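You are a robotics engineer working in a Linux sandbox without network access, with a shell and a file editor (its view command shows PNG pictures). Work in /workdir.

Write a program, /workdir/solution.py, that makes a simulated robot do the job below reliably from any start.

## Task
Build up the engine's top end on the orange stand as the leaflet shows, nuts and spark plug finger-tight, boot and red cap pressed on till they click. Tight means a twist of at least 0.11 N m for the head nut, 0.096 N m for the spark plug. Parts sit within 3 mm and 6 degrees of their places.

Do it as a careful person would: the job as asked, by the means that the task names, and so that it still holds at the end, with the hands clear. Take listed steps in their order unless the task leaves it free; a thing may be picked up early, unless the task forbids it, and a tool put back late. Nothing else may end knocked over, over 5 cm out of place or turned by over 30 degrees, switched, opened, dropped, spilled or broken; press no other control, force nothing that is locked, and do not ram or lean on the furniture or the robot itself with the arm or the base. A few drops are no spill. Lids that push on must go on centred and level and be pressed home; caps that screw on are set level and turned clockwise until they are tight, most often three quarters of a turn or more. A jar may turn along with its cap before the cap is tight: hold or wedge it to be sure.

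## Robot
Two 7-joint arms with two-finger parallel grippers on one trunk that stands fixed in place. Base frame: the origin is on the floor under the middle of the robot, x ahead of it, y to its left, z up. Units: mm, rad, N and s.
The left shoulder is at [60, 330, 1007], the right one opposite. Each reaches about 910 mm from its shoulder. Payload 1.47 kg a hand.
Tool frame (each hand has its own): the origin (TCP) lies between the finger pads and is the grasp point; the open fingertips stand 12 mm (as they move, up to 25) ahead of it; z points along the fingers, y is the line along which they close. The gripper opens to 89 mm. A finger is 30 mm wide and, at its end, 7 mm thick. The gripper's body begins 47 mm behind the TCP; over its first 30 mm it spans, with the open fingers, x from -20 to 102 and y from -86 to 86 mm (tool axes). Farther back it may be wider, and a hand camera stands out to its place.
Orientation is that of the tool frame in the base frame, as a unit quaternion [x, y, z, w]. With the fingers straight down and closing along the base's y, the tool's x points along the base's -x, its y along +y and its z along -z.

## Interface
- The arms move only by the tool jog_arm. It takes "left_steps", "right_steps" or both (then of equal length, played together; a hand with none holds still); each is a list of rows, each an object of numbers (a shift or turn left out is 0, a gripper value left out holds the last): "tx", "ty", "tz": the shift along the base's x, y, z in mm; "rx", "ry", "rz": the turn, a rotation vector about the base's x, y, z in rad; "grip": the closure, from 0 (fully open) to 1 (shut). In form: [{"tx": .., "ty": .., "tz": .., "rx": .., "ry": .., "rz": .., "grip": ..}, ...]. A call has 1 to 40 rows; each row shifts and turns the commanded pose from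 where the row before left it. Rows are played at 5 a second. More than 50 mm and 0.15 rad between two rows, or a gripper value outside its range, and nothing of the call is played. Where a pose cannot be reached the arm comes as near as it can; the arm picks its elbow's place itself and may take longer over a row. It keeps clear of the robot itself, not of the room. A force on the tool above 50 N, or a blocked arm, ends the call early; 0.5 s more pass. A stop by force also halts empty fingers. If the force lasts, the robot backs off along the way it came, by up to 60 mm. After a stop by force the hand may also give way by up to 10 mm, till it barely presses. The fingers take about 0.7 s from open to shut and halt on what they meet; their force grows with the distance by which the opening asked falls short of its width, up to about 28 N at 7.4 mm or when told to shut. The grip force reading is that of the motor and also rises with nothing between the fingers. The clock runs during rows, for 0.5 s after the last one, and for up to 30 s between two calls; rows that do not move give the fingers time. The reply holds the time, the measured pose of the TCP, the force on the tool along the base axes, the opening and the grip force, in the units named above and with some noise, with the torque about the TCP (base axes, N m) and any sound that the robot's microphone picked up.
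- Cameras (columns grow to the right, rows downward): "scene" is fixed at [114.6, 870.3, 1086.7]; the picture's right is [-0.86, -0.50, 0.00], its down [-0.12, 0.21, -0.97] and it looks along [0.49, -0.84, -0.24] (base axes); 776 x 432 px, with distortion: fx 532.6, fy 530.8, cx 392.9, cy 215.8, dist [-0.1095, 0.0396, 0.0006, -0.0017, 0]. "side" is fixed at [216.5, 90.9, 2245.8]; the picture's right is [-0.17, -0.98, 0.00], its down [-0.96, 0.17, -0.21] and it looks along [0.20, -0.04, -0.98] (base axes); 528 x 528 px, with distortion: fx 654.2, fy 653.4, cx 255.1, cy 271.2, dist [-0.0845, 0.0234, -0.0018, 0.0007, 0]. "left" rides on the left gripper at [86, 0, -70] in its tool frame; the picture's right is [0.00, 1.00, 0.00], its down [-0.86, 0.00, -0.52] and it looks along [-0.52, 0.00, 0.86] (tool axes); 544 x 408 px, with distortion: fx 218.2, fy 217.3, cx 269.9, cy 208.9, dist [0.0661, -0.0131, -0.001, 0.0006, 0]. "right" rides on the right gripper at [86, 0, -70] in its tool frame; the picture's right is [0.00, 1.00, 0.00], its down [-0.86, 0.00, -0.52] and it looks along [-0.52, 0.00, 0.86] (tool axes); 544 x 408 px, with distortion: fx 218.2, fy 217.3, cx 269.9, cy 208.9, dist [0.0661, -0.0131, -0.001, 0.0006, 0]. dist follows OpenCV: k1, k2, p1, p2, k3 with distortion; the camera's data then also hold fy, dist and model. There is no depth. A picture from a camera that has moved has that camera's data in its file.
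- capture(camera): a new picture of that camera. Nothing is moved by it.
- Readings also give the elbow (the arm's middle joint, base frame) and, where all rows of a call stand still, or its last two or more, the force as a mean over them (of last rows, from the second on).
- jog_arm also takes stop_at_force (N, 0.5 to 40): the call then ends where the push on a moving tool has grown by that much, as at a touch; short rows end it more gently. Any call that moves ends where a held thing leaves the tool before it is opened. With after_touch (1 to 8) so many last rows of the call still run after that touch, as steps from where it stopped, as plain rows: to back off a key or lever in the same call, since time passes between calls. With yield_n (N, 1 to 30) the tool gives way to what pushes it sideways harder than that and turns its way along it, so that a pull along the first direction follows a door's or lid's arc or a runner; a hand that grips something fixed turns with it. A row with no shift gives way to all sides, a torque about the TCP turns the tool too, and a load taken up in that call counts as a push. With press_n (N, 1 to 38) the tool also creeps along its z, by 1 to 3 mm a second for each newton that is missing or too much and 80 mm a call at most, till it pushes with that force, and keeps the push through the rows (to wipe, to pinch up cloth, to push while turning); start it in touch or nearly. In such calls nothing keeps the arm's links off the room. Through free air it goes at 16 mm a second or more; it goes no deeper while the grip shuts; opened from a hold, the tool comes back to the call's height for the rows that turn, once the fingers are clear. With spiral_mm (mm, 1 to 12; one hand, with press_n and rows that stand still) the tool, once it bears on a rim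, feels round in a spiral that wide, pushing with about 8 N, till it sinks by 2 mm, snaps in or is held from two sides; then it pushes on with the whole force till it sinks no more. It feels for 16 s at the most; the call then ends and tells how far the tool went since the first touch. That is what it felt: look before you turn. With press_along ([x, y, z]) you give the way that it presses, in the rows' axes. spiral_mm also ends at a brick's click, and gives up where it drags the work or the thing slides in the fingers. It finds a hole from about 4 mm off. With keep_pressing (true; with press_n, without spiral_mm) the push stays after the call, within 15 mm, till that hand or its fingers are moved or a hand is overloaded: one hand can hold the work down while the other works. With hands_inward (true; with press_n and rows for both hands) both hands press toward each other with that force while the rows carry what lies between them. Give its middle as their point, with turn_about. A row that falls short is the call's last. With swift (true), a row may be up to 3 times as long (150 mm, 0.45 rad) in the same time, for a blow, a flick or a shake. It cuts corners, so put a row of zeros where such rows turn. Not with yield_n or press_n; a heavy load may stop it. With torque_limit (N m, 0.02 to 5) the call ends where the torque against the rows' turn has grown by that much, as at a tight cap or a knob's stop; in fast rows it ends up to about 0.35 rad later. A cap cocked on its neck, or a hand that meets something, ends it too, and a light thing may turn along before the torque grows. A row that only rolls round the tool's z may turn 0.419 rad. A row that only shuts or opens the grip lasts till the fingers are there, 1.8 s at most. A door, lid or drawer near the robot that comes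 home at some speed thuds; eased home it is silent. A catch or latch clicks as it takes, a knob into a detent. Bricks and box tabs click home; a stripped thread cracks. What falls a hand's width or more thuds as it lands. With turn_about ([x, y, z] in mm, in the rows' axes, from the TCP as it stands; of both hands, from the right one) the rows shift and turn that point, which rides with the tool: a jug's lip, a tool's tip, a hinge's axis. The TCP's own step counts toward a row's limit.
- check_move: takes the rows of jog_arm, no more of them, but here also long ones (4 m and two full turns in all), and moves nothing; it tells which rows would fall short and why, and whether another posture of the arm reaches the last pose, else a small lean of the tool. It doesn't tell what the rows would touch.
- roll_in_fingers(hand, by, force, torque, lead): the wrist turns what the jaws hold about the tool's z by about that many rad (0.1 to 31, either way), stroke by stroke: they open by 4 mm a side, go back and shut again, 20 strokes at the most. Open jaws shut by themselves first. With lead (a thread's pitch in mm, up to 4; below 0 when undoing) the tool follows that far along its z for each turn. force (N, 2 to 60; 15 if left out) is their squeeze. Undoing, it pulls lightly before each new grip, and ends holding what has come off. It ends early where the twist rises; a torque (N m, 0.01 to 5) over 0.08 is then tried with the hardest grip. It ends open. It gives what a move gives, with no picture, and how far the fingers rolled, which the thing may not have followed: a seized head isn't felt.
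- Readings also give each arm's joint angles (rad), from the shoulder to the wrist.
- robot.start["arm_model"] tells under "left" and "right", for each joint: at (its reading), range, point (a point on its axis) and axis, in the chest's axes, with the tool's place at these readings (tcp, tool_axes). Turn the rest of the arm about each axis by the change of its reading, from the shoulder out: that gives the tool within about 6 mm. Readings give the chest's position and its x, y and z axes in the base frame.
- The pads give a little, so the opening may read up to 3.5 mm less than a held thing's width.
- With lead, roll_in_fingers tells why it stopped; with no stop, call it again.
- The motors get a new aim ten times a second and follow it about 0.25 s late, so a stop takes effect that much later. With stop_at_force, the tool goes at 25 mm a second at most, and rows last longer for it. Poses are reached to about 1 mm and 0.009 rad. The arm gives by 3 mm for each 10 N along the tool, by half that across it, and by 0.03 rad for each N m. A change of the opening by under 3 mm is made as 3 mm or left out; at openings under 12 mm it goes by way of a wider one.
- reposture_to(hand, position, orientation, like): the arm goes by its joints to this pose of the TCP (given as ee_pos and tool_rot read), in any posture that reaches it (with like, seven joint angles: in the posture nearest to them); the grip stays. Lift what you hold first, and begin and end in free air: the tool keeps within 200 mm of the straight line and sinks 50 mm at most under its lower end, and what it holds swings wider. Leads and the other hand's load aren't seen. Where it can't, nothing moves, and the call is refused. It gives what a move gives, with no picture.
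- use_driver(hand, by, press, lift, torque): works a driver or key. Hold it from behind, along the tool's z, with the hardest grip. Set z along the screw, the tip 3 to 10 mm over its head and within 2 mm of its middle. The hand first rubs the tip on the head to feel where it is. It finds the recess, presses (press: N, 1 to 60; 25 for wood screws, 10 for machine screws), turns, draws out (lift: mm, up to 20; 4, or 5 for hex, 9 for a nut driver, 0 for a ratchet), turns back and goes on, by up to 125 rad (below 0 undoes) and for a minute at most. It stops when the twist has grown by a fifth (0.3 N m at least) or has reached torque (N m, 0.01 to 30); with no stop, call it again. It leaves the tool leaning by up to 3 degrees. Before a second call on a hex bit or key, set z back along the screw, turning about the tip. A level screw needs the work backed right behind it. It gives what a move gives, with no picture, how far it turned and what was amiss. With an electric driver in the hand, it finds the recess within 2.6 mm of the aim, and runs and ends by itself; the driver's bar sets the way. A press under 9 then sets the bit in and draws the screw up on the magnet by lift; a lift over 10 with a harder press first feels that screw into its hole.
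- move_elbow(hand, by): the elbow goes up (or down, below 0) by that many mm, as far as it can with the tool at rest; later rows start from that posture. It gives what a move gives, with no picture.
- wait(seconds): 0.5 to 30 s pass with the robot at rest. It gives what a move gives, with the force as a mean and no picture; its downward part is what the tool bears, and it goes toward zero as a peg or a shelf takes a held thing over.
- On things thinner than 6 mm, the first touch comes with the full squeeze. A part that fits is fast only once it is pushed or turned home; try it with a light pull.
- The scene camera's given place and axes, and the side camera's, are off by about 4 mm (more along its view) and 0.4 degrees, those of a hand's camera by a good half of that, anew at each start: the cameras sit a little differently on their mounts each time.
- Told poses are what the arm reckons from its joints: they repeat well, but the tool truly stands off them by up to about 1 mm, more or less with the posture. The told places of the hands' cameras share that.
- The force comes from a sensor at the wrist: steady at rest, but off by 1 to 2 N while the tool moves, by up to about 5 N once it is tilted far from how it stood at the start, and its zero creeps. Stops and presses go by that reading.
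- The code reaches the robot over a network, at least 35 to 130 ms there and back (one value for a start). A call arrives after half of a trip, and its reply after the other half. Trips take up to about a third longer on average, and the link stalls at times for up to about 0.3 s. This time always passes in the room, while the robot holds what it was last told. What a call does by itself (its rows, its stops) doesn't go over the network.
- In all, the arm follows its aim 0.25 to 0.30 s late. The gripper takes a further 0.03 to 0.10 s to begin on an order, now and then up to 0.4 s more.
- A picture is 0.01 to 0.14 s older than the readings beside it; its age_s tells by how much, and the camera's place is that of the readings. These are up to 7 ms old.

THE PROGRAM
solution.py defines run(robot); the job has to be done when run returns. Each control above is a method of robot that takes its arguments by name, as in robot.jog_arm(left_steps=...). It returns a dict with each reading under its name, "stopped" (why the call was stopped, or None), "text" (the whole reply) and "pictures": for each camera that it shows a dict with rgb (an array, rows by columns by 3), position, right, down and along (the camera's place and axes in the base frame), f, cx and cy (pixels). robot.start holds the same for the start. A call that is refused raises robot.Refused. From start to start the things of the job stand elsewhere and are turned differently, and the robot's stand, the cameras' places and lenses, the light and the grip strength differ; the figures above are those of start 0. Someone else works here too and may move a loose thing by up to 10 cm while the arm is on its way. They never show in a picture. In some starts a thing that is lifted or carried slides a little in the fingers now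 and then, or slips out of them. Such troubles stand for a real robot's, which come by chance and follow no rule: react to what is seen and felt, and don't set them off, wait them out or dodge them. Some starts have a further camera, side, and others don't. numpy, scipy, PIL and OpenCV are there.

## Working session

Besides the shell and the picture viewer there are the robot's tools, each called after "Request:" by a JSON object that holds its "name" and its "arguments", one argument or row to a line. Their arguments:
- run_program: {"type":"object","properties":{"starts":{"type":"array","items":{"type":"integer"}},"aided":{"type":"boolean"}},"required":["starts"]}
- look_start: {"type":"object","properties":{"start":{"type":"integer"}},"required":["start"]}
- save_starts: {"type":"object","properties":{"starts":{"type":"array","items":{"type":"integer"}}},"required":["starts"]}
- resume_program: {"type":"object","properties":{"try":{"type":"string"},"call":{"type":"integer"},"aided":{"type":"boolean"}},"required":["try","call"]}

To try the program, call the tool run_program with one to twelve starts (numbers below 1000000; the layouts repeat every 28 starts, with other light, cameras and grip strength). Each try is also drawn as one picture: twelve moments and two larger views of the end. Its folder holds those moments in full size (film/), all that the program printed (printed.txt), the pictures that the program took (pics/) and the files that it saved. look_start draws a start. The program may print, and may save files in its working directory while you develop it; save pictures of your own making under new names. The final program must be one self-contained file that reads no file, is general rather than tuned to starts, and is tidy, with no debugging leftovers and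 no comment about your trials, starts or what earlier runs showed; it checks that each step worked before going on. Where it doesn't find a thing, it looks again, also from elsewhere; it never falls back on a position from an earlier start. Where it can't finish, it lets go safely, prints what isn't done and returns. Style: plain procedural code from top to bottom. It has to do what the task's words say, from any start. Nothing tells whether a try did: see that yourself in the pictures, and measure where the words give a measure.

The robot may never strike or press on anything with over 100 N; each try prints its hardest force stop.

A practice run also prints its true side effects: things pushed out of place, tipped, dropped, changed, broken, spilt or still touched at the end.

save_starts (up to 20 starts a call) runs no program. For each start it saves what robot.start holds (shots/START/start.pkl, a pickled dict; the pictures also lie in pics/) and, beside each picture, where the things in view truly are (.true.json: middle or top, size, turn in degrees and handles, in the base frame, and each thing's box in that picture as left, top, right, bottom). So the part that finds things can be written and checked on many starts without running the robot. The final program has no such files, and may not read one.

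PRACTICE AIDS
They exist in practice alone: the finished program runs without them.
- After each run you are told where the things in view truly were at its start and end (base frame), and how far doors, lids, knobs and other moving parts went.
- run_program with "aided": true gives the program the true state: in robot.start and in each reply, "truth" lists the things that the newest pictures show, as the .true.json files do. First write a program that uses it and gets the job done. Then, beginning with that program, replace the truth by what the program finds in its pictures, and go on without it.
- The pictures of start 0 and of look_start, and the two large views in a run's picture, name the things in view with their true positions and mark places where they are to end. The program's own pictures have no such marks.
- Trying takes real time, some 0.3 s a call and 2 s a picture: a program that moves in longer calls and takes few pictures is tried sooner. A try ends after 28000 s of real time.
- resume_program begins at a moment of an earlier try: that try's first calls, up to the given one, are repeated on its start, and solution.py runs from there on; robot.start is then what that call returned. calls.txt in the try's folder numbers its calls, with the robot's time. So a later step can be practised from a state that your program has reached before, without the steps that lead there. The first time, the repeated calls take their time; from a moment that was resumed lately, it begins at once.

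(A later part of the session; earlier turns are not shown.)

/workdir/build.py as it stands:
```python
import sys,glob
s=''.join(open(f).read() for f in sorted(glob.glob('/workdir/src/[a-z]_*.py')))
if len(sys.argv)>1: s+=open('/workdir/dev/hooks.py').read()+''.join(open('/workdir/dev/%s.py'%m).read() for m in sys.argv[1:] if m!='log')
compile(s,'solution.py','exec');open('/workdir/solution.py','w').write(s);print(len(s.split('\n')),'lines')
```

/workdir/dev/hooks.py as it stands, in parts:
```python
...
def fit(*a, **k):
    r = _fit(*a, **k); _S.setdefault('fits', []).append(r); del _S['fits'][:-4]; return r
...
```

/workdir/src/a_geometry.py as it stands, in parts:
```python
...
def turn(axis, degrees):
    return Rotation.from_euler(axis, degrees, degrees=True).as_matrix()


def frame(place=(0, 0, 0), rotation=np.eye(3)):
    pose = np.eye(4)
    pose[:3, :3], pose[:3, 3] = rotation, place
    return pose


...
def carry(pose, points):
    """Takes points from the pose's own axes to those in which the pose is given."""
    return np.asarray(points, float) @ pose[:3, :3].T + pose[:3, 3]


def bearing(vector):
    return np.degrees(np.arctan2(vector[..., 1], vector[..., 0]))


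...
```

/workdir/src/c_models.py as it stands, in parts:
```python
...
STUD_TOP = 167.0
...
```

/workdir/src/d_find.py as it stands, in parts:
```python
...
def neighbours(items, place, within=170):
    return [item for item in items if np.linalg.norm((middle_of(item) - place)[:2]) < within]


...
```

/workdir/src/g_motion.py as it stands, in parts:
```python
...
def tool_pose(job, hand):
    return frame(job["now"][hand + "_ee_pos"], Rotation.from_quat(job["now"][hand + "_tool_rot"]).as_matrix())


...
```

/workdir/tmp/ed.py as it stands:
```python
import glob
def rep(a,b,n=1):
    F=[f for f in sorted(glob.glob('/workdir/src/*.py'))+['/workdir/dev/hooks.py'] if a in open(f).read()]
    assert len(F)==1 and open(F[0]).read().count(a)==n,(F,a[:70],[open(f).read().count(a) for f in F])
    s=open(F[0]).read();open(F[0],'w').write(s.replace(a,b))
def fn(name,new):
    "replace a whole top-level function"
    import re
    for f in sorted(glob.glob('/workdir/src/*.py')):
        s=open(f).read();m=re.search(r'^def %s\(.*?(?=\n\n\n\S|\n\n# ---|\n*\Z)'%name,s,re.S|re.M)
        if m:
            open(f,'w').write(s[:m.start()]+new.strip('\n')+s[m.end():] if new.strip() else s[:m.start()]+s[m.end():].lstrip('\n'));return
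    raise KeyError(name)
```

View /workdir/tmp/a.png

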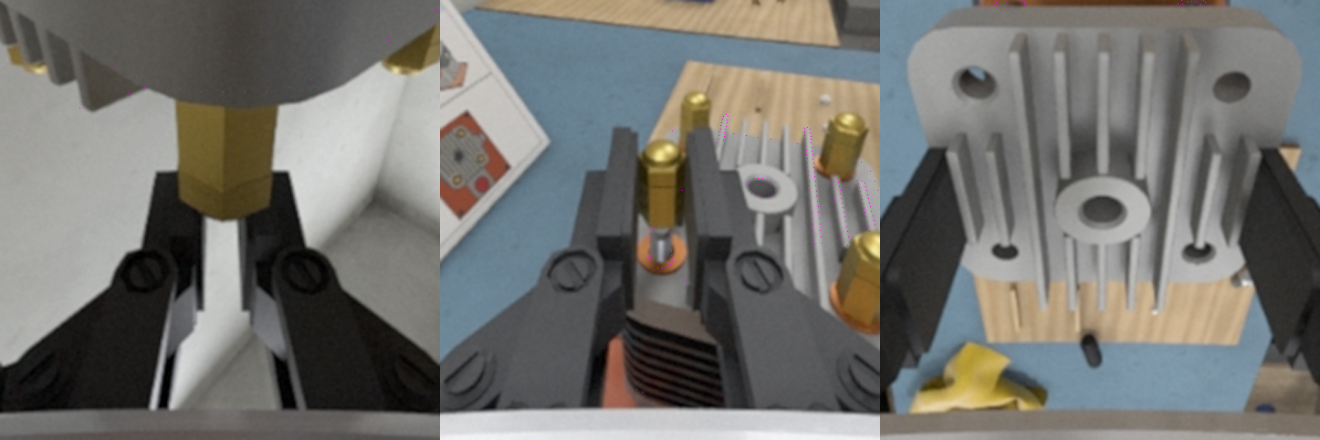

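```bash
cd /workdir/tmp; cat > e12.py <<'EOF'
from ed import *
fn('sight_engine','''
def sight_engine(job, views, anchor=(0, 0, STUD_TOP), shape=None):
    """Brings the engine's pose up to date, so that it is truest at the anchor. False if it isn't seen there."""
    engine, load = job["engine"], job["load"]
    others = neighbours(job["parts"], engine["pose"][:3, 3])
    if load:
        others.append(dict(load, pose=tool_pose(job, load["hand"]) @ load["pose"]))
    pose, score, _ = fit(shape or engine["model"], engine["pose"], views, [4, 4, 0.3, 0.1, 0.1, 3], others)
    glimpse = load and load["kind"] == "boot"  # the hand then hides all but the plug, which tells no distance
    if score > 0.3 and (not glimpse or np.linalg.norm((pose - engine["pose"])[:2, 3]) > 3):
        rotation = turn("z", bearing(pose[:3, 0]))
        engine["pose"] = frame(np.r_[(carry(pose, anchor) - rotation @ anchor)[:2], job["bench"]], rotation)
    return score > 0.3
''')
EOF
python e12.py; cd ..; python build.py log
```

```text
2034 lines
```

Request:
{"name": "run_program", "arguments": {
  "starts": [31,33,38,45,50,53,54,39],
  "aided": true
}}

```text
start 31: the program ran to its end; ended at 1755 s after 1175 calls; force stops 0; side effects: none; picture: runs/023_start31/film.png
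truly, at the start (base frame, mm): crankcase middle [707.0, 79.0, 823.0], turned 169.0 degrees; base gasket middle [592.0, 500.0, 748.0], turned 78.0 degrees; cylinder barrel middle [712.0, 266.0, 779.0], turned -90.0 degrees; hollow dowel middle [481.0, 399.0, 748.0], turned 171.0 degrees; hollow dowel middle [545.0, 261.0, 757.0], turned 16.0 degrees; hollow dowel middle [645.0, 380.0, 757.0], turned 127.0 degrees; hollow dowel middle [531.0, 206.0, 757.0], turned 41.0 degrees; head gasket middle [736.0, -333.0, 751.0], turned 21.0 degrees; cylinder head middle [712.0, -112.0, 762.0], turned -90.0 degrees; copper washer middle [605.0, -82.0, 758.0], turned -90.0 degrees; copper washer middle [605.0, -142.0, 758.0], turned -90.0 degrees; copper washer middle [605.0, -202.0, 758.0], turned -90.0 degrees; copper washer middle [605.0, -262.0, 758.0], turned -90.0 degrees; head nut middle [544.0, 46.0, 746.0], turned -56.0 degrees; head nut middle [515.0, -122.0, 755.0], turned 2.0 degrees; head nut middle [569.0, -285.0, 755.0], turned -74.0 degrees
truly, at the end (base frame, mm): crankcase middle [661.0, 94.0, 823.0], turned 168.0 degrees; base gasket middle [658.0, 79.0, 817.0], turned -13.0 degrees; cylinder barrel middle [653.0, 81.0, 847.0], turned 167.0 degrees; hollow dowel middle [683.0, 41.0, 877.0], turned -52.0 degrees; hollow dowel middle [634.0, 117.0, 816.0], turned -4.0 degrees; hollow dowel middle [683.0, 41.0, 816.0], turned 44.0 degrees; head gasket middle [659.0, 79.0, 878.0], turned 168.0 degrees; cylinder head middle [659.0, 80.0, 892.0], turned -12.0 degrees; copper washer middle [633.0, 117.0, 894.0], turned -111.0 degrees; copper washer middle [683.0, 41.0, 894.0], turned -99.0 degrees; copper washer middle [621.0, 55.0, 894.0], turned -88.0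 degrees; copper washer middle [696.0, 104.0, 894.0], turned -159.0 degrees; head nut middle [559.0, 35.0, 746.0], turned -42.0 degrees; head nut middle [634.0, 117.0, 908.0], turned 30.0 degrees; head nut middle [683.0, 42.0, 908.0], turned 134.0 degrees; head nut middle [621.0, 55.0, 908.0], turned 104.0 degrees
the dowel doesn't go into its place; trying again
the fingers didn't get hold of the base gasket; trying again
the nut slipped out of the fingers; trying again
the nut slipped out of the fingers; trying again
the fingers didn't get hold of the nut; trying again
the nut can't be taken as it lies; trying again
the nut can't be taken as it lies; trying again
stopped: the nut couldn't be fitted
not done: nut, plug, boot

start 33: the program ran to its end; ended at 412 s after 278 calls; force stops 0; side effects: te washer0 is still touched; picture: runs/023_start33/film.png
truly, at the start (base frame, mm): crankcase middle [700.0, 93.0, 823.0], turned 94.0 degrees; base gasket middle [815.0, 417.0, 758.0], turned -90.0 degrees; cylinder barrel middle [690.0, 507.0, 777.0], turned 164.0 degrees; hollow dowel middle [775.0, 341.0, 757.0], turned -163.0 degrees; hollow dowel middle [608.0, 351.0, 757.0], turned 180.0 degrees; hollow dowel middle [629.0, 208.0, 757.0], turned 122.0 degrees; hollow dowel middle [728.0, 418.0, 757.0], turned -139.0 degrees; head gasket middle [784.0, -337.0, 750.0], turned 70.0 degrees; cylinder head middle [812.0, -112.0, 762.0], turned -90.0 degrees; copper washer middle [705.0, -82.0, 758.0], turned -90.0 degrees; copper washer middle [705.0, -142.0, 758.0], turned -90.0 degrees; copper washer middle [705.0, -202.0, 758.0], turned -90.0 degrees; copper washer middle [705.0, -262.0, 758.0], turned -90.0 degrees; head nut middle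 [761.0, -25.0, 753.0], turned 3.0 degrees; head nut middle [581.0, -215.0, 746.0], turned -178.0 degrees; head nut middle [665.0, -317.0, 755.0], turned -131.0 degrees
truly, at the end (base frame, mm): crankcase middle [678.0, 99.0, 823.0], turned 95.0 degrees; base gasket middle [663.0, 98.0, 817.0], turned -85.0 degrees; cylinder barrel middle [662.0, 105.0, 847.0], turned 95.0 degrees; hollow dowel middle [691.0, 133.0, 877.0], turned -163.0 degrees; hollow dowel middle [692.0, 133.0, 816.0], turned -141.0 degrees; hollow dowel middle [634.0, 64.0, 816.0], turned 115.0 degrees; hollow dowel middle [634.0, 64.0, 877.0], turned -118.0 degrees; head gasket middle [663.0, 98.0, 878.0], turned 5.0 degrees; cylinder head middle [662.0, 98.0, 892.0], turned -84.0 degrees; copper washer middle [705.0, -81.0, 804.0], turned -90.0 degrees; copper washer middle [705.0, -142.0, 758.0], turned -90.0 degrees; copper washer middle [705.0, -202.0, 758.0], turned -90.0 degrees; copper washer middle [705.0, -262.0, 758.0], turned -90.0 degrees; head nut middle [761.0, -25.0, 753.0], turned 3.0 degrees; head nut middle [581.0, -215.0, 746.0], turned -178.0 degrees; head nut middle [665.0, -317.0, 755.0], turned -131.0 degrees
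the washer can't be put down as it is held; trying again
the washer can't be put down as it is held; trying again
the washer can't be put down as it is held; trying again
the washer can't be put down as it is held; trying again
the washer can't be put down as it is held; trying again
the washer can't be put down as it is held; trying again
the washer can't be put down as it is held; trying again
the washer can't be put down as it is held; trying again
the washer can't be put down as it is held; trying again
the washer can't be put down as it is held; trying again
the washer can't be put down as it is held; trying again
the washer can't be put down as it is held; trying again
the washer can't be put down as it is held; trying again
the washer can't be put down as it is held; trying again
the washer can't be put down as it is held; trying again
stopped: the washer couldn't be fitted
not done: washer, washer, washer, washer, nut, nut, nut, nut, plug, boot
the hands can't be taken clear: the washer can't be put down as it is held

start 38: the program ran to its end; ended at 466 s after 270 calls; force stops 0; side effects: te washer1 is still touched; picture: runs/023_start38/film.png
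truly, at the start (base frame, mm): crankcase middle [673.0, 133.0, 823.0], turned 98.0 degrees; base gasket middle [741.0, 446.0, 755.0], turned 58.0 degrees; cylinder barrel middle [762.0, 316.0, 779.0], turned -90.0 degrees; hollow dowel middle [533.0, 288.0, 748.0], turned -161.0 degrees; hollow dowel middle [692.0, 532.0, 757.0], turned 67.0 degrees; hollow dowel middle [647.0, 525.0, 757.0], turned 16.0 degrees; hollow dowel middle [592.0, 248.0, 757.0], turned 19.0 degrees; head gasket middle [714.0, -226.0, 756.0], turned 11.0 degrees; cylinder head middle [748.0, -66.0, 762.0], turned 101.0 degrees; copper washer middle [653.0, -44.0, 758.0], turned -89.0 degrees; copper washer middle [654.0, -104.0, 758.0], turned -89.0 degrees; copper washer middle [655.0, -164.0, 758.0], turned -89.0 degrees; copper washer middle [656.0, -224.0, 758.0], turned -89.0 degrees; head nut middle [809.0, 98.0, 746.0], turned -105.0 degrees; head nut middle [563.0, -81.0, 755.0], turned -55.0 degrees; head nut middle [559.0, -164.0, 755.0], turned -119.0 degrees
truly, at the end (base frame, mm): crankcase middle [670.0, 134.0, 823.0], turned 99.0 degrees; base gasket middle [655.0, 132.0, 817.0], turned -81.0 degrees; cylinder barrel middle [654.0, 137.0, 847.0], turned 100.0 degrees; hollow dowel middle [629.0, 95.0, 816.0], turned 42.0 degrees; hollow dowel middle [682.0, 168.0, 877.0], turned -68.0 degrees; head gasket middle [656.0, 131.0, 878.0], turned -171.0 degrees; cylinder head middle [656.0, 131.0, 892.0], turned 99.0 degrees; copper washer middle [682.0, 168.0, 894.0], turned -180.0 degrees; copper washer middle [654.0, -104.0, 804.0], turned -89.0 degrees; copper washer middle [655.0, -164.0, 758.0], turned -89.0 degrees; copper washer middle [656.0, -224.0, 758.0],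 turned -89.0 degrees; head nut middle [809.0, 98.0, 746.0], turned -105.0 degrees; head nut middle [563.0, -81.0, 755.0], turned -55.0 degrees; head nut middle [559.0, -164.0, 755.0], turned -119.0 degrees; head nut middle [817.0, -170.0, 755.0], turned -175.0 degrees; spark plug middle [684.0, 299.0, 757.0], turned 58.0 degrees
the washer can't be taken as it lies; trying again
the washer can't be put down as it is held; trying again
the washer can't be put down as it is held; trying again
the washer can't be put down as it is held; trying again
the washer can't be put down as it is held; trying again
the washer can't be put down as it is held; trying again
the washer can't be put down as it is held; trying again
the washer can't be put down as it is held; trying again
the washer can't be put down as it is held; trying again
the washer can't be put down as it is held; trying again
the washer can't be put down as it is held; trying again
the washer can't be put down as it is held; trying again
the washer can't be put down as it is held; trying again
the washer can't be put down as it is held; trying again
the washer can't be put down as it is held; trying again
stopped: the washer couldn't be fitted
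not done: washer, washer, washer, nut, nut, nut, nut, plug, boot
the hands can't be taken clear: the washer can't be put down as it is held

start 45: the program ran to its end; ended at 765 s after 571 calls; force stops 0; side effects: none; picture: runs/023_start45/film.png
truly, at the start (base frame, mm): crankcase middle [683.0, 33.0, 823.0], turned -18.0 degrees; base gasket middle [715.0, 367.0, 758.0], turned -90.0 degrees; cylinder barrel middle [685.0, 241.0, 779.0], turned -83.0 degrees; hollow dowel middle [529.0, 180.0, 757.0], turned 172.0 degrees; hollow dowel middle [481.0, 179.0, 748.0], turned -75.0 degrees; hollow dowel middle [628.0, 373.0, 757.0], turned -33.0 degrees; hollow dowel middle [613.0, 429.0, 757.0], turned 169.0 degrees; head gasket middle [695.0, -355.0, 755.0], turned 158.0 degrees; cylinder head middle [572.0, -389.0, 762.0], turned 1.0 degrees; copper washer middle [601.0, -136.0, 758.0], turned -88.0 degrees; copper washer middle [602.0, -196.0, 758.0], turned -88.0 degrees; copper washer middle [604.0, -256.0, 758.0], turned -88.0 degrees; copper washer middle [606.0, -316.0, 758.0], turned -88.0 degrees; head nut middle [547.0, -95.0, 755.0], turned -8.0 degrees; head nut middle [565.0, -174.0, 755.0], turned 118.0 degrees; head nut middle [478.0, -221.0, 746.0], turned -173.0 degrees
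truly, at the end (base frame, mm): crankcase middle [639.0, 29.0, 823.0], turned -15.0 degrees; base gasket middle [642.0, 43.0, 817.0], turned 76.0 degrees; cylinder barrel middle [648.0, 42.0, 847.0], turned -15.0 degrees; hollow dowel middle [666.0, 5.0, 877.0], turned 65.0 degrees; hollow dowel middle [620.0, 83.0, 877.0], turned -106.0 degrees; hollow dowel middle [619.0, 82.0, 816.0], turned -46.0 degrees; hollow dowel middle [666.0, 5.0, 816.0], turned -156.0 degrees; head gasket middle [619.0, -136.0, 750.0], turned 173.0 degrees; cylinder head middle [572.0, -389.0, 762.0], turned 1.0 degrees; copper washer middle [591.0, -152.0, 751.0], turned -112.0 degrees; copper washer middle [602.0, -196.0, 758.0], turned -88.0 degrees; copper washer middle [604.0, -256.0, 758.0], turned -88.0 degrees; copper washer middle [606.0, -316.0, 758.0], turned -88.0 degrees; head nut middle [547.0, -95.0, 755.0], turned -8.0 degrees; head nut middle [568.0, -287.0, 755.0], turned 90.0 degrees; head nut middle [478.0, -221.0, 746.0], turned -173.0 degrees
the head gasket slipped out of the fingers; trying again
the fingers didn't get hold of the head gasket; trying again
the fingers didn't get hold of the head gasket; trying again
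the fingers didn't get hold of the head gasket; trying again
the fingers didn't get hold of the head gasket; trying again
the head gasket can't be taken as it lies; trying again
the head gasket can't be taken as it lies; trying again
stopped: the head gasket couldn't be fitted
not done: head gasket, head, washer, washer, washer, washer, nut, nut, nut, nut, plug, boot

start 50: the program ran to its end; ended at 1870 s after 1136 calls; force stops 0; side effects: none; picture: runs/023_start50/film.png
truly, at the start (base frame, mm): crankcase middle [681.0, 185.0, 823.0], turned -83.0 degrees; base gasket middle [652.0, 587.0, 751.0], turned -100.0 degrees; cylinder barrel middle [712.0, 384.0, 779.0], turned -173.0 degrees; hollow dowel middle [573.0, 502.0, 757.0], turned 56.0 degrees; hollow dowel middle [541.0, 506.0, 757.0], turned 42.0 degrees; hollow dowel middle [531.0, 455.0, 757.0], turned -75.0 degrees; hollow dowel middle [580.0, 569.0, 757.0], turned 105.0 degrees; head gasket middle [683.0, -197.0, 755.0], turned -88.0 degrees; cylinder head middle [695.0, -31.0, 762.0], turned -154.0 degrees; copper washer middle [611.0, 7.0, 758.0], turned -92.0 degrees; copper washer middle [609.0, -53.0, 758.0], turned -92.0 degrees; copper washer middle [607.0, -113.0, 758.0], turned -92.0 degrees; copper washer middle [605.0, -173.0, 758.0], turned -92.0 degrees; head nut middle [523.0, 127.0, 746.0], turned -86.0 degrees; head nut middle [571.0, -11.0, 755.0], turned -144.0 degrees; head nut middle [534.0, -49.0, 756.0], turned -23.0 degrees
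truly, at the end (base frame, mm): crankcase middle [681.0, 185.0, 823.0], turned -83.0 degrees; base gasket middle [695.0, 187.0, 817.0], turned -173.0 degrees; cylinder barrel middle [696.0, 182.0, 847.0], turned -83.0 degrees; hollow dowel middle [723.0, 223.0, 816.0], turned 66.0 degrees; hollow dowel middle [668.0, 151.0, 877.0], turned -26.0 degrees; hollow dowel middle [723.0, 223.0, 877.0], turned -4.0 degrees; head gasket middle [695.0, 187.0, 878.0], turned -82.0 degrees; cylinder head middle [695.0, 187.0, 892.0], turned -83.0 degrees; copper washer middle [731.0, 160.0, 894.0], turned 104.0 degrees; copper washer middle [723.0, 223.0, 894.0], turned -69.0 degrees; copper washer middle [668.0, 151.0, 894.0], turned 36.0 degrees; copper washer middle [660.0, 216.0, 894.0], turned 153.0 degrees; head nut middle [660.0, 215.0, 908.0], turned 45.0 degrees; head nut middle [723.0, 223.0, 908.0], turned 75.0 degrees; head nut middle [731.0, 160.0, 908.0], turned 128.0 degrees; head nut middle [668.0, 152.0, 908.0], turned 112.0 degrees
the dowel slipped out of the fingers; trying again
the fingers didn't get hold of the base gasket; trying again
the head gasket isn't seen in its place; trying again
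the head gasket doesn't go into its place; trying again
the washer can't be made out; trying again
the washer can't be made out; trying again
the washer can't be taken as it lies; trying again
the nut can't be taken as it lies; trying again
the nut can't be taken as it lies; trying again
the nut can't be made out; trying again
the nut can't be made out; trying again
the nut can't be taken as it lies; trying again
the nut doesn't take the thread; trying again
the nut can't be taken as it lies; trying again

start 53: the program ran to its end; ended at 1282 s after 739 calls; force stops 0; side effects: none; picture: runs/023_start53/film.png
truly, at the start (base frame, mm): crankcase middle [624.0, 76.0, 823.0], turned -105.0 degrees; base gasket middle [715.0, 417.0, 758.0], turned -90.0 degrees; cylinder barrel middle [546.0, 512.0, 776.0], turned 88.0 degrees; hollow dowel middle [640.0, 253.0, 757.0], turned -30.0 degrees; hollow dowel middle [621.0, 300.0, 757.0], turned 70.0 degrees; hollow dowel middle [640.0, 344.0, 757.0], turned -99.0 degrees; hollow dowel middle [623.0, 373.0, 757.0], turned -72.0 degrees; head gasket middle [782.0, -232.0, 752.0], turned 56.0 degrees; cylinder head middle [678.0, -107.0, 762.0], turned -93.0 degrees; copper washer middle [605.0, -82.0, 758.0], turned -90.0 degrees; copper washer middle [605.0, -142.0, 758.0], turned -90.0 degrees; copper washer middle [605.0, -202.0, 758.0], turned -90.0 degrees; copper washer middle [605.0, -262.0, 758.0], turned -90.0 degrees; head nut middle [494.0, 50.0, 746.0], turned 157.0 degrees; head nut middle [613.0, -330.0, 755.0], turned -58.0 degrees; head nut middle [636.0, -274.0, 755.0], turned -25.0 degrees
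truly, at the end (base frame, mm): crankcase middle [624.0, 76.0, 823.0], turned -105.0 degrees; base gasket middle [638.0, 73.0, 817.0], turned 165.0 degrees; cylinder barrel middle [637.0, 66.0, 847.0], turned -106.0 degrees; hollow dowel middle [599.0, 50.0, 816.0], turned -4.0 degrees; hollow dowel middle [678.0, 94.0, 877.0], turned 165.0 degrees; hollow dowel middle [599.0, 50.0, 877.0], turned -143.0 degrees; head gasket middle [639.0, 71.0, 878.0], turned 74.0 degrees; cylinder head middle [638.0, 72.0, 892.0], turned -106.0 degrees; copper washer middle [678.0, 95.0, 894.0], turned -14.0 degrees; copper washer middle [599.0, 50.0, 894.0], turned -2.0 degrees; copper washer middle [662.0, 32.0, 894.0], turned 34.0 degrees; copper washer middle [616.0, 111.0, 894.0], turned -95.0 degrees; head nut middle [600.0, 50.0, 908.0], turned 102.0 degrees; head nut middle [661.0, 33.0, 908.0], turned -10.0 degrees; head nut middle [678.0, 95.0, 908.0], turned 145.0 degrees; head nut middle [616.0, 111.0, 908.0], turned 72.0 degrees
the dowel isn't where it was seen; trying again
the nut doesn't go into its place; trying again
the nut slipped out of the fingers; trying again
the fingers met something beside the nut; trying again
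the nut can't be taken as it lies; trying again
the fingers met something beside the nut; trying again
the nut can't be taken as it lies; trying again

start 54: the program ran to its end; ended at 1325 s after 897 calls; force stops 0; side effects: none; picture: runs/023_start54/film.png
truly, at the start (base frame, mm): crankcase middle [706.0, 136.0, 823.0], turned 6.0 degrees; base gasket middle [759.0, 477.0, 758.0], turned -177.0 degrees; cylinder barrel middle [760.0, 345.0, 779.0], turned -89.0 degrees; hollow dowel middle [675.0, 450.0, 757.0], turned -166.0 degrees; hollow dowel middle [638.0, 352.0, 757.0], turned -171.0 degrees; hollow dowel middle [628.0, 531.0, 757.0], turned 149.0 degrees; hollow dowel middle [633.0, 476.0, 757.0], turned -148.0 degrees; head gasket middle [740.0, -242.0, 755.0], turned -113.0 degrees; cylinder head middle [755.0, -98.0, 762.0], turned 82.0 degrees; copper washer middle [650.0, -36.0, 758.0], turned -89.0 degrees; copper washer middle [651.0, -96.0, 758.0], turned -89.0 degrees; copper washer middle [652.0, -156.0, 758.0], turned -89.0 degrees; copper washer middle [653.0, -216.0, 758.0], turned -89.0 degrees; head nut middle [539.0, 154.0, 746.0], turned 117.0 degrees; head nut middle [594.0, -308.0, 746.0], turned -93.0 degrees; head nut middle [618.0, -245.0, 755.0], turned 158.0 degrees
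truly, at the end (base frame, mm): crankcase middle [682.0, 145.0, 823.0], turned 7.0 degrees; base gasket middle [679.0, 161.0, 825.0], turned -84.0 degrees; cylinder barrel middle [686.0, 161.0, 855.0], turned 7.0 degrees; hollow dowel middle [761.0, 97.0, 758.0], turned -128.0 degrees; hollow dowel middle [644.0, 187.0, 816.0], turned -175.0 degrees; hollow dowel middle [716.0, 132.0, 816.0], turned 77.0 degrees; hollow dowel middle [716.0, 132.0, 885.0], turned 170.0 degrees; head gasket middle [740.0, -242.0, 755.0], turned -113.0 degrees; cylinder head middle [564.0, -168.0, 766.0], turned 120.0 degrees; copper washer middle [650.0, -36.0, 758.0], turned -89.0 degrees; copper washer middle [651.0, -96.0, 758.0], turned -89.0 degrees; copper washer middle [652.0, -156.0, 758.0], turned -89.0 degrees; copper washer middle [653.0, -216.0, 758.0], turned -89.0 degrees; head nut middle [539.0, 154.0, 746.0], turned 117.0 degrees; head nut middle [594.0, -308.0, 746.0], turned -93.0 degrees; head nut middle [618.0, -245.0, 755.0], turned 158.0 degrees
the cap isn't seen in its place; trying again
the cap isn't seen in its place; trying again
the cap was pressed, but no click was heard
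the arm was stopped on its way; trying again
the dowel isn't seen in its place; trying again
the dowel isn't where it was seen; trying again
the dowel can't be taken as it lies; trying again
the dowel isn't where it was seen; trying again
the dowel isn't where it was seen; trying again
the fingers didn't get hold of the plug; trying again
the fingers didn't get hold of the plug; trying again
the dowel isn't where it was seen; trying again
stopped: no dowel can be found
not done: dowel, head gasket, head, washer, washer, washer, washer, nut, nut, nut, nut, plug, boot

start 39: the program ran to its end; ended at 560 s after 373 calls; force stops 0; side effects: none; picture: runs/023_start39/film.png
truly, at the start (base frame, mm): crankcase middle [716.0, 75.0, 823.0], turned -97.0 degrees; base gasket middle [639.0, 421.0, 756.0], turned -174.0 degrees; cylinder barrel middle [695.0, 313.0, 779.0], turned -1.0 degrees; hollow dowel middle [494.0, 437.0, 757.0], turned -117.0 degrees; hollow dowel middle [632.0, 185.0, 748.0], turned -174.0 degrees; hollow dowel middle [688.0, 511.0, 746.0], turned 3.0 degrees; hollow dowel middle [753.0, 215.0, 757.0], turned 133.0 degrees; head gasket middle [757.0, -327.0, 751.0], turned 163.0 degrees; cylinder head middle [710.0, -122.0, 762.0], turned -143.0 degrees; copper washer middle [598.0, -82.0, 758.0], turned -89.0 degrees; copper washer middle [599.0, -142.0, 758.0], turned -89.0 degrees; copper washer middle [600.0, -202.0, 758.0], turned -89.0 degrees; copper washer middle [602.0, -262.0, 758.0], turned -89.0 degrees; head nut middle [556.0, 120.0, 746.0], turned -63.0 degrees; head nut middle [560.0, -150.0, 755.0], turned 88.0 degrees; head nut middle [515.0, -262.0, 755.0], turned -84.0 degrees
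truly, at the end (base frame, mm): crankcase middle [647.0, 92.0, 823.0], turned -96.0 degrees; base gasket middle [662.0, 90.0, 817.0], turned -6.0 degrees; cylinder barrel middle [661.0, 85.0, 847.0], turned -96.0 degrees; hollow dowel middle [627.0, 63.0, 877.0], turned -177.0 degrees; hollow dowel middle [697.0, 119.0, 877.0], turned 133.0 degrees; hollow dowel middle [627.0, 63.0, 816.0], turned 165.0 degrees; head gasket middle [662.0, 90.0, 878.0], turned -96.0 degrees; cylinder head middle [723.0, -68.0, 762.0], turned -60.0 degrees; copper washer middle [598.0, -82.0, 758.0], turned -89.0 degrees; copper washer middle [599.0, -142.0, 758.0], turned -89.0 degrees; copper washer middle [600.0, -202.0, 758.0], turned -89.0 degrees; copper washer middle [602.0, -262.0, 758.0], turned -89.0 degrees; head nut middle [564.0, -303.0, 755.0], turned 180.0 degrees; head nut middle [560.0, -150.0, 755.0], turned 88.0 degrees; head nut middle [515.0, -262.0, 755.0], turned -84.0 degrees; head nut middle [643.0, -284.0, 755.0], turned 136.0 degrees
the fingers didn't get hold of the base gasket; trying again
the base gasket isn't seen in its place; trying again
the arm fell short of its pose; trying again
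the fingers met something beside the base gasket; trying again
the dowel isn't where it was seen; trying again
stopped: the engine's stand can't be found
not done: head, washer, washer, washer, washer, nut, nut, nut, nut, plug, boot
```

```bash
cd /workdir; tmp/lg 023_start54 "SURVEY" "STEP 5" | cut -c1-190
```

```text
 SURVEY [705.5 150.5 747.6] az6.1 tilt0.0 111.7
 SLIDE_STAND
 STEP 0 cap t 155.0 real 220
#24 again cap 0.98 [532.1 404.5 755.] az174.0 tilt27.1 d [-0.7 0.5 -0.]
#25 again cap 0.96 [532.1 404.8 755.7] az176.2 tilt24.1 d [-0. 0.3 0.6]
#26 load 0.77/0.79/0.78 d [0.1 0.1 0.1] a0.3 [692.7 83.5 837.1]
 lower to 843.4
 .180 l j5 [694.8 77.4 844.1] ln6 tw-45 F [0.0, 2.4, 0.0] Mz 0.0 op 30.8 
 .188 l j3 [695.9 75.8 828.8] ln4 tw-44 F [0.4, 1.6, 0.0] Mz 0.0 op 30.8 went [0.4, -0.6, -9.9] | heard: snap | @3: SANK
 lowered True
#27 seen cap ['0.73/1.00', '0.71/1.00'] [-1.3 1.4 1.7] az-0.1 tilt1.6
#28 seen cap ['0.71/1.00', '0.76/1.00'] [-0.4 -0.7 5.8] az-0.0 tilt1.2
 engine 0.26 0.94 [682. 151.9 747.6] az8.7 tilt0.0 raw [683.8 150.9 747.6] az9.2 tilt0.0
#29 seen cap ['0.45/1.00', '0.52/1.00'] [-0.5 -0.3 4.9] az0.1 tilt1.3
## the cap isn't seen in its place; trying again
#30 again cap 0.89 [693.5 80.6 819.9] az9.7 tilt6.4 d [1. 1.4 -3.7]
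#31 again cap 0.80 [693. 82.5 816.5] az13.1 tilt8.7 d [-0.5 1.9 -3.4]
 .212 l j4 [695.1 76.6 881.8] ln0 tw-40 F [-0.4, 0.1, -0.2] Mz -0.01 op 30.8 heard: pop
#32 load 0.41/0.74/0.74 d [-0.4 0. 2.7] a3.0 [693. 79.8 835.8]
 lower to 841.4
 .219 l j4 [696.5 75.6 849.4] ln6 tw-45 F [-0.4, 0.5, -0.6] Mz 0.01 op 30.8 @4: FORCE
 .220 l j2 [695.7 75.5 847.9] ln6 tw-45 F [0.2, 0.1, 0.1] Mz 0.01 op 30.8 @2: FORCE
 .227 l j3 [696.1 74.1 837.1] ln4 tw-44 F [0.0, -0.2, 0.7] Mz 0.02 op 30.8 went [-0.1, -1.1, -10.1] | @3: SANK
 .238 l j3 [695.7 73.3 828.5] ln0 tw-43 F [-0.4, -0.5, 0.7] Mz 0.02 op 30.4 went [-0.8, -0.7, -8.8] | @3: SANK
 lowered True
 PRESS_HOME
 .245 l j5 [693.4 76.9 862.4] ln0 tw0 F [-1.9, -2.4, -1.7] Mz 0.03 op 2.4 @2: FORCE
 .247 l j8 [695.1 78.3 844.1] ln0 tw0 F [-13.8, 5.2, 32.0] Mz 0.04 op 0.0 heard: snap
#33 seen cap ['0.54/0.59', '0.09/0.54'] [1. 1.7 2.] az-0.0 tilt0.8
#34 seen cap ['0.67/1.00', '0.59/1.00'] [-0.8 2.9 -2.3] az0.1 tilt1.8
 engine 0.25 0.94 [682.2 152. 747.6] az8.0 tilt0.0 raw [683.6 151.5 747.7] az8.9 tilt0.0
#35 seen cap ['0.52/1.00', '0.38/1.00'] [-0.9 3. -2.7] az0.0 tilt2.2
## the cap isn't seen in its place; trying again
#36 again cap 0.90 [690.8 83.8 814.4] az15.8 tilt6.8 d [-0.1 1.2 -1.5]
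#37 again cap 0.94 [690.2 84.9 812.8] az15.7 tilt12.5 d [-0.6 1.2 -1.6]
 .272 l j4 [693.6 72.6 883.8] ln0 tw-52 F [-0.2, 0.2, -0.3] Mz 0.02 op 30.8 heard: pop
#38 load 0.64/0.76/0.76 d [-0.3 -0.1 1.7] a4.5 [692.1 79.6 835.]
#39 load 0.74/0.76/0.76 d [0.3 -0. 0.3] a0.3 [691.4 80.3 837.3]
 lower to 845.6
 .278 l j4 [695.4 69.9 851.7] ln8 tw-46 F [-0.3, 0.2, -0.2] Mz 0.01 op 30.8 @4: FORCE
 .285 l j3 [697.5 65.8 829.3] ln3 tw-45 F [-0.8, 0.4, 1.4] Mz 0.02 op 30.4 went [1.1, -3.2, -21.2] | @3: SANK
 .294 l j3 [696.8 65.9 828.7] ln1 tw-45 F [-0.9, 0.8, 1.9] Mz 0.02 op 30.4 went [-0.5, 0.1, -0.4] | @3: SANK
 lowered True
 PRESS_HOME
 .301 l j5 [691.4 78.7 862.8] ln0 tw-0 F [-1.3, -1.5, -1.6] Mz 0.01 op 2.8 @3: FORCE
## the cap was pressed, but no click was heard
 engine 0.55 0.33 [683. 151.7 747.6] az8.3 tilt0.0 raw [683.1 151.7 747.5] az8.3 tilt0.1
#40 seen cap ['0.29/0.63', '0.12/0.54'] [-0.9 -1.5 -0.1] az-0.1 tilt0.3
## fitted: cap
 STEP 1 dowel t 304.4 real 422
 plan dowel None
 .306 l j18 [686.6 80.7 894.2] ln2 tw-0 F [-0.5, 0.1, -0.3] Mz 0.02 op 3.2 @2: the held thing left the tool
## the arm was stopped on its way; trying again
 plan dowel None
#41 again dowel 0.52 [677.8 448.7 761.] az1.0 tilt1.7 d [2.3 -1.9 -2.2] T[675. 450. 757.] y-166 t0
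#42 again dowel 0.54 [677.1 448.8 759.5] az1.8 tilt0.6 d [-0.7 0.1 -1.5] T[675. 450. 757.] y-166 t0
#43 load 0.28/0.26/0.25 d [-0. 0.1 -0.] a0.1 [719.5 124.6 930.] T[718. 126. 927.] y-160 t0
 lower to 847.2 drop 24.0
 .328 l j21 [725.1 123.2 941.4] ln7 tw-4 F [-0.4, 0.3, -0.3] Mz 0.0 op 12.0 @5: FORCE
 .329 l j18 [725.2 123.1 941.4] ln7 tw-4 F [-0.4, 0.2, -0.1] Mz 0.0 op 12.0 @3: FORCE
 .330 l j18 [725.3 123. 941.4] ln7 tw-4 F [-0.6, 0.3, -0.2] Mz 0.0 op 12.0 @3: FORCE
 .343 l j3 [733.3 118.7 864.4] ln8 tw-5 F [1.2, 0.4, 2.6] Mz -0.03 op 12.0 went [8.2, -4.3, -77.2]
 lowered True
 engine 0.52 0.39 [683.4 154.1 747.6] az7.4 tilt0.0 raw [683.5 154.1 747.6] az7.4 tilt0.0
#44 seen dowel ['0.56/0.47', '0.52/0.39'] None T[761. 97. 758.] y-128 t89
#45 seen dowel ['0.52/0.39', '0.56/0.82'] None T[761. 97. 758.] y-128 t89
 engine 0.45 0.76 [682.3 158.1 747.6] az7.2 tilt0.0 raw [682.3 158.2 747.6] az7.2 tilt0.1
#46 seen dowel ['0.56/0.82', '0.45/0.76'] None T[761. 97. 758.] y-128 t89
## the dowel isn't seen in its place; trying again
 plan dowel None
#47 again dowel 0.59 [629.4 531.5 759.6] az1.6 tilt0.4 d [1.4 -0.1 -4.] T[628. 531. 757.] y149 t0
#48 again dowel 0.53 [629. 531.2 759.] az3.5 tilt1.0 d [-0.4 -0.2 -0.6] T[628. 531. 757.] y149 t0
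#49 load 0.33/0.34/0.20 d [-0.3 -0.1 -0.2] a0.0 [717. 130.5 930.] T[717. 132. 929.] y77 t1
 engine 0.55 0.63 [681.6 157.2 747.6] az7.8 tilt0.0 raw [681.8 157.1 747.3] az7.8 tilt0.0
 lower to 845.6 drop 45.4
 .375 l j15 [710. 132.6 938.1] ln1 tw-7 F [-0.2, -0.1, -0.6] Mz 0.01 op 11.6 @6: FORCE
 .376 l j12 [710.2 132.5 938.1] ln1 tw-7 F [-0.3, 0.1, -0.4] Mz 0.01 op 11.6 @3: FORCE
 .377 l j12 [709.8 132.7 938.1] ln1 tw-7 F [-0.4, 0.3, 0.0] Mz 0.01 op 11.6 @3: FORCE
 .386 l j3 [708.3 133.7 885.] ln1 tw-7 F [-0.7, -0.2, 0.6] Mz -0.02 op 11.6 went [-2.1, 1.3, -53.3] | @3: SANK
 lowered True
#50 seen dowel ['0.55/0.63', '0.64/0.59'] [0. 0. 0.] az0.0 tilt0.0 T[716. 132. 816.] y77 t0
## fitted: dowel
 STEP 2 dowel t 388.7 real 532
 plan dowel None
#51 again dowel 0.50 [642. 350.4 764.6] az0.3 tilt0.0 d [4.9 -1.1 -0.] T[638. 352. 757.] y-171 t0
#52 again dowel 0.51 [643. 350.6 764.6] az5.4 tilt0.0 d [1. 0.2 0.] T[638. 352. 757.] y-171 t0
#53 load 0.27/0.28/0.25 d [0. 0. 0.1] a0.3 [645.9 183.4 930.8] T[641. 185. 924.] y-168 t1
 lower to 842.0 drop 28.6
 .411 l j20 [643.1 186. 940.4] ln0 tw7 F [-0.4, 0.4, -0.3] Mz 0.01 op 12.0 @4: FORCE
 .412 l j18 [642.9 186. 940.4] ln1 tw7 F [-0.2, 0.1, 0.0] Mz 0.01 op 12.0 @2: FORCE
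 .413 l j18 [642.3 186.1 940.4] ln0 tw7 F [-0.5, 0.2, -0.1] Mz 0.01 op 12.0 @3: FORCE
 .422 l j3 [644.8 186.4 861.5] ln1 tw6 F [-0.8, -0.5, 1.6] Mz -0.01 op 12.0 went [1.8, 0.6, -79.1]
 lowered True
#54 seen dowel ['0.60/0.94', '0.62/0.93'] [0. 0. 0.] az0.0 tilt0.0 T[644. 187. 816.] y-175 t0
## fitted: dowel
 STEP 3 base gasket t 424.8 real 579
#55 again base gasket 0.80 [759.8 475.8 758.5] az93.5 tilt0.6 d [-0.7 -0.2 -0.] T[759. 477. 758.] y-177 t0
#56 again base gasket 0.74 [759.9 476.1 759.1] az93.7 tilt0.4 d [0.1 0.3 0.6] T[759. 477. 758.] y-177 t0
#57 load 0.69/0.69/0.68 d [-0.7 -0.3 -0.5] a0.6 [680.2 158.9 924.7] T[680. 160. 923.] y-84 t0
 lower to 829.6 drop 8.6
 .452 l j25 [681.5 158.8 861.6] ln1 tw20 F [-0.9, 0.0, 0.0] Mz 0.01 op 86.0 @19: FORCE
 .453 l j9 [681.7 158.8 861.5] ln0 tw20 F [-0.7, 0.1, -0.5] Mz 0.02 op 86.0 @2: FORCE
 .454 l j9 [681.4 158.7 861.8] ln1 tw20 F [-0.5, 0.2, 0.0] Mz 0.01 op 86.0 @2: FORCE
 .466 l j3 [679.3 159.8 832.3] ln1 tw22 F [-0.5, 0.0, 0.7] Mz 0.01 op 86.0 went [-2.6, 1.1, -29.2] | @3: SANK
 lowered True
 engine 0.50 0.77 [680. 158.7 747.6] az7.0 tilt0.0 raw [680. 158.7 747.7] az7.0 tilt0.0
#58 seen base gasket ['0.64/0.58', '0.48/0.62'] [-0.8 1.1 0.4] az-1.2 tilt1.1 T[679. 161. 825.] y-84 t0
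## fitted: base gasket
 STEP 4 barrel t 468.9 real 644
#59 again barrel 0.80 [760.9 348.9 781.4] az-88.9 tilt0.7 d [-0.8 -1.5 -0.3] T[760. 345. 779.] y-89 t0
#60 again barrel 0.81 [760.9 350.3 780.] az-88.8 tilt0.4 d [0. 1.5 -1.4] T[760. 345. 779.] y-89 t0
#61 load 0.81/0.81/0.81 d [-0.2 -0.5 -0.7] a0.6 [680.1 158.9 953.8] T[686. 160. 952.] y6 t1
 lower to 893.1 drop 0.0
 .493 l j25 [683.1 127.2 976.8] ln1 tw24 F [-0.3, 0.3, -5.2] Mz 0.01 op 26.8 @6: FORCE
 .494 l j22 [683.6 127. 976.7] ln1 tw24 F [0.3, 0.3, -5.3] Mz 0.01 op 26.8 @2: FORCE
 .495 l j22 [683.5 127.1 976.7] ln1 tw24 F [0.4, -0.2, -5.3] Mz 0.03 op 26.8 @3: FORCE
 .506 l j3 [683.5 125.3 896.3] ln2 tw25 F [-0.4, -0.3, -6.7] Mz 0.01 op 26.8 went [0.3, -2.0, -80.2]
 .507 l j2 [683.8 125. 894.8] ln2 tw25 F [-0.5, -0.2, -6.0] Mz 0.03 op 26.8 @2: FORCE
 lowered True
#62 seen barrel ['0.76/0.84', '0.71/0.85'] [0.9 -0.7 2.5] az0.2 tilt0.5 T[686. 160. 855.] y7 t0
#63 seen barrel ['0.72/0.84', '0.68/0.85'] [-0.3 -0.3 1.6] az0.1 tilt0.5 T[686. 160. 855.] y7 t0
## fitted: barrel
 STEP 5 dowel t 514.1 real 715
```

```bash
cd /workdir; grep -h "board error" runs/023*/log.txt; grep -h "^ SURVEY" runs/023*/log.txt; sed -n '1,/SURVEY/p' runs/023_start54/log.txt | tail -12 | cut -c1-170; echo; tmp/lg 023_start33 "STEP 9" | head -12;  tmp/lg 023_start38 "STEP 9" | head -30
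```

```text
  board error 0.2 739.4594202419664
  board error -0.3 740.5256412604691
  board error 0.6 739.5373961116474
  board error 0.5 739.5572207855815
  board error 0.8 739.4252111379651
  board error 0.3 740.2678617300446
  board error 0.2 740.1506176512438
  board error 0.0 747.6025608444431
 SURVEY [704.3  64.7 739.7] az168.6 tilt0.0 61.8
 SURVEY [686.1  92.8 740.2] az94.1 tilt0.0 61.3
 SURVEY [658.6 131.2 740.1] az98.1 tilt0.0 66.2
 SURVEY [730.4  72.5 740.1] az-96.8 tilt0.0 65.8
 SURVEY [687.9  47.2 740.2] az-17.9 tilt0.0 66.8
 SURVEY [695.4 187.6 740.5] az-82.7 tilt0.0 62.7
 SURVEY [638.7  71.9 740.3] az-105.2 tilt0.0 59.4
 SURVEY [705.5 150.5 747.6] az6.1 tilt0.0 111.7
   .96 l j8 [560.5 214.5 986. ] ln31 tw7 F [0.2, 1.1, -2.1] Mz -0.12 op 88.8 J [ 0.6  0.5 -0.3] 
   look 17 ['sweep']
   .99 l j10 [ 390.   399.6 1027.5] ln0 tw-12 F [0.0, 0.0, -0.3] Mz 0.0 op 88.8 J [ 0.3  1.4 -0.5] 
   .103 r j17 [749.9  31.6 950.1] ln31 tw-14 F [0.2, 0.3, 0.5] Mz -0.03 op 88.8 J [-0.1  0.7  0.3] 
   look 18 ['sweep']
   .106 r j9 [ 750.8 -163.7  949.3] ln31 tw-7 F [0.2, 0.3, 0.5] Mz -0.02 op 88.8 J [0.  0.5 0.1] 
   look 19 ['sweep']
   .109 r j9 [ 540.4 -166.1  950.8] ln31 tw-10 F [-0.2, 0.0, 0.2] Mz 0.0 op 88.8 J [-0.4  0.3  0.5] 
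   look 20 ['sweep']
   .112 r j9 [542.   29.4 950.3] ln31 tw-19 F [0.4, 0.1, 0.1] Mz 0.0 op 88.8 J [-0.4  0.4  0.7] 
   look 21 ['sweep']
 SURVEY [705.5 150.5 747.6] az6.1 tilt0.0 111.7

 STEP 9 washer t 392.6 real 639
 plan washer None
 plan washer None
 plan washer None
#58 again washer 0.99 [705.9 -81.1 758.3] az-5.1 tilt0.0 d [-0.2 0.9 -0.7] T[705. -82. 758.] y-90 t0
#59 again washer 0.91 [705.7 -81.2 758.2] az2.3 tilt0.0 d [-0.2 -0.1 -0.] T[705. -82. 758.] y-90 t0
## the washer can't be put down as it is held; trying again
 LAY_DOWN
## the washer can't be put down as it is held; trying again
 LAY_DOWN
## the washer can't be put down as it is held; trying again
 LAY_DOWN
 STEP 9 washer t 417.9 real 789
 plan washer None
 plan washer None
#48 again washer 0.98 [653.4 -44.2 758.2] az-5.0 tilt0.0 d [0. -0.8 -0.3] T[653. -44. 758.] y-89 t0
#49 again washer 0.93 [653.4 -44.1 758.1] az-3.5 tilt0.0 d [0. 0.1 -0.] T[653. -44. 758.] y-89 t0
#50 load 0.59/0.60/0.41 d [-0. -0.1 -0.] a0.0 [683.2 168. 915.9] T[684. 170. 915.] y177 t1
 lower to 915.4 drop 13.2
 .443 l j2 [681.8 176.1 929.4] ln0 tw-67 F [-0.2, -0.6, 0.7] Mz 0.0 op 16.8 
 lowered True
#51 seen washer ['0.64/0.65', '0.39/0.90'] [0.4 0.7 0.9] az0.1 tilt0.4 T[682. 168. 894.] y-180 t0
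## fitted: washer
 STEP 10 washer t 445.4 real 824
#52 again washer 0.97 [655.3 -163.7 758.1] az-0.7 tilt0.0 d [0.1 -0.2 -0.] T[655. -164. 758.] y-89 t0
 plan washer None
 plan washer None
## the washer can't be taken as it lies; trying again
 plan washer None
#53 again washer 0.96 [654.4 -104. 758.1] az-1.5 tilt0.0 d [0.4 -0.6 -0.2] T[654. -104. 758.] y-89 t0
#54 again washer 0.98 [654.3 -104. 758.1] az-0.8 tilt0.0 d [-0.1 -0. 0.] T[654. -104. 758.] y-89 t0
## the washer can't be put down as it is held; trying again
 LAY_DOWN
## the washer can't be put down as it is held; trying again
 LAY_DOWN
## the washer can't be put down as it is held; trying again
 LAY_DOWN
## the washer can't be put down as it is held; trying again
 LAY_DOWN
## the washer can't be put down as it is held; trying again
 LAY_DOWN
## the washer can't be put down as it is held; trying again
```

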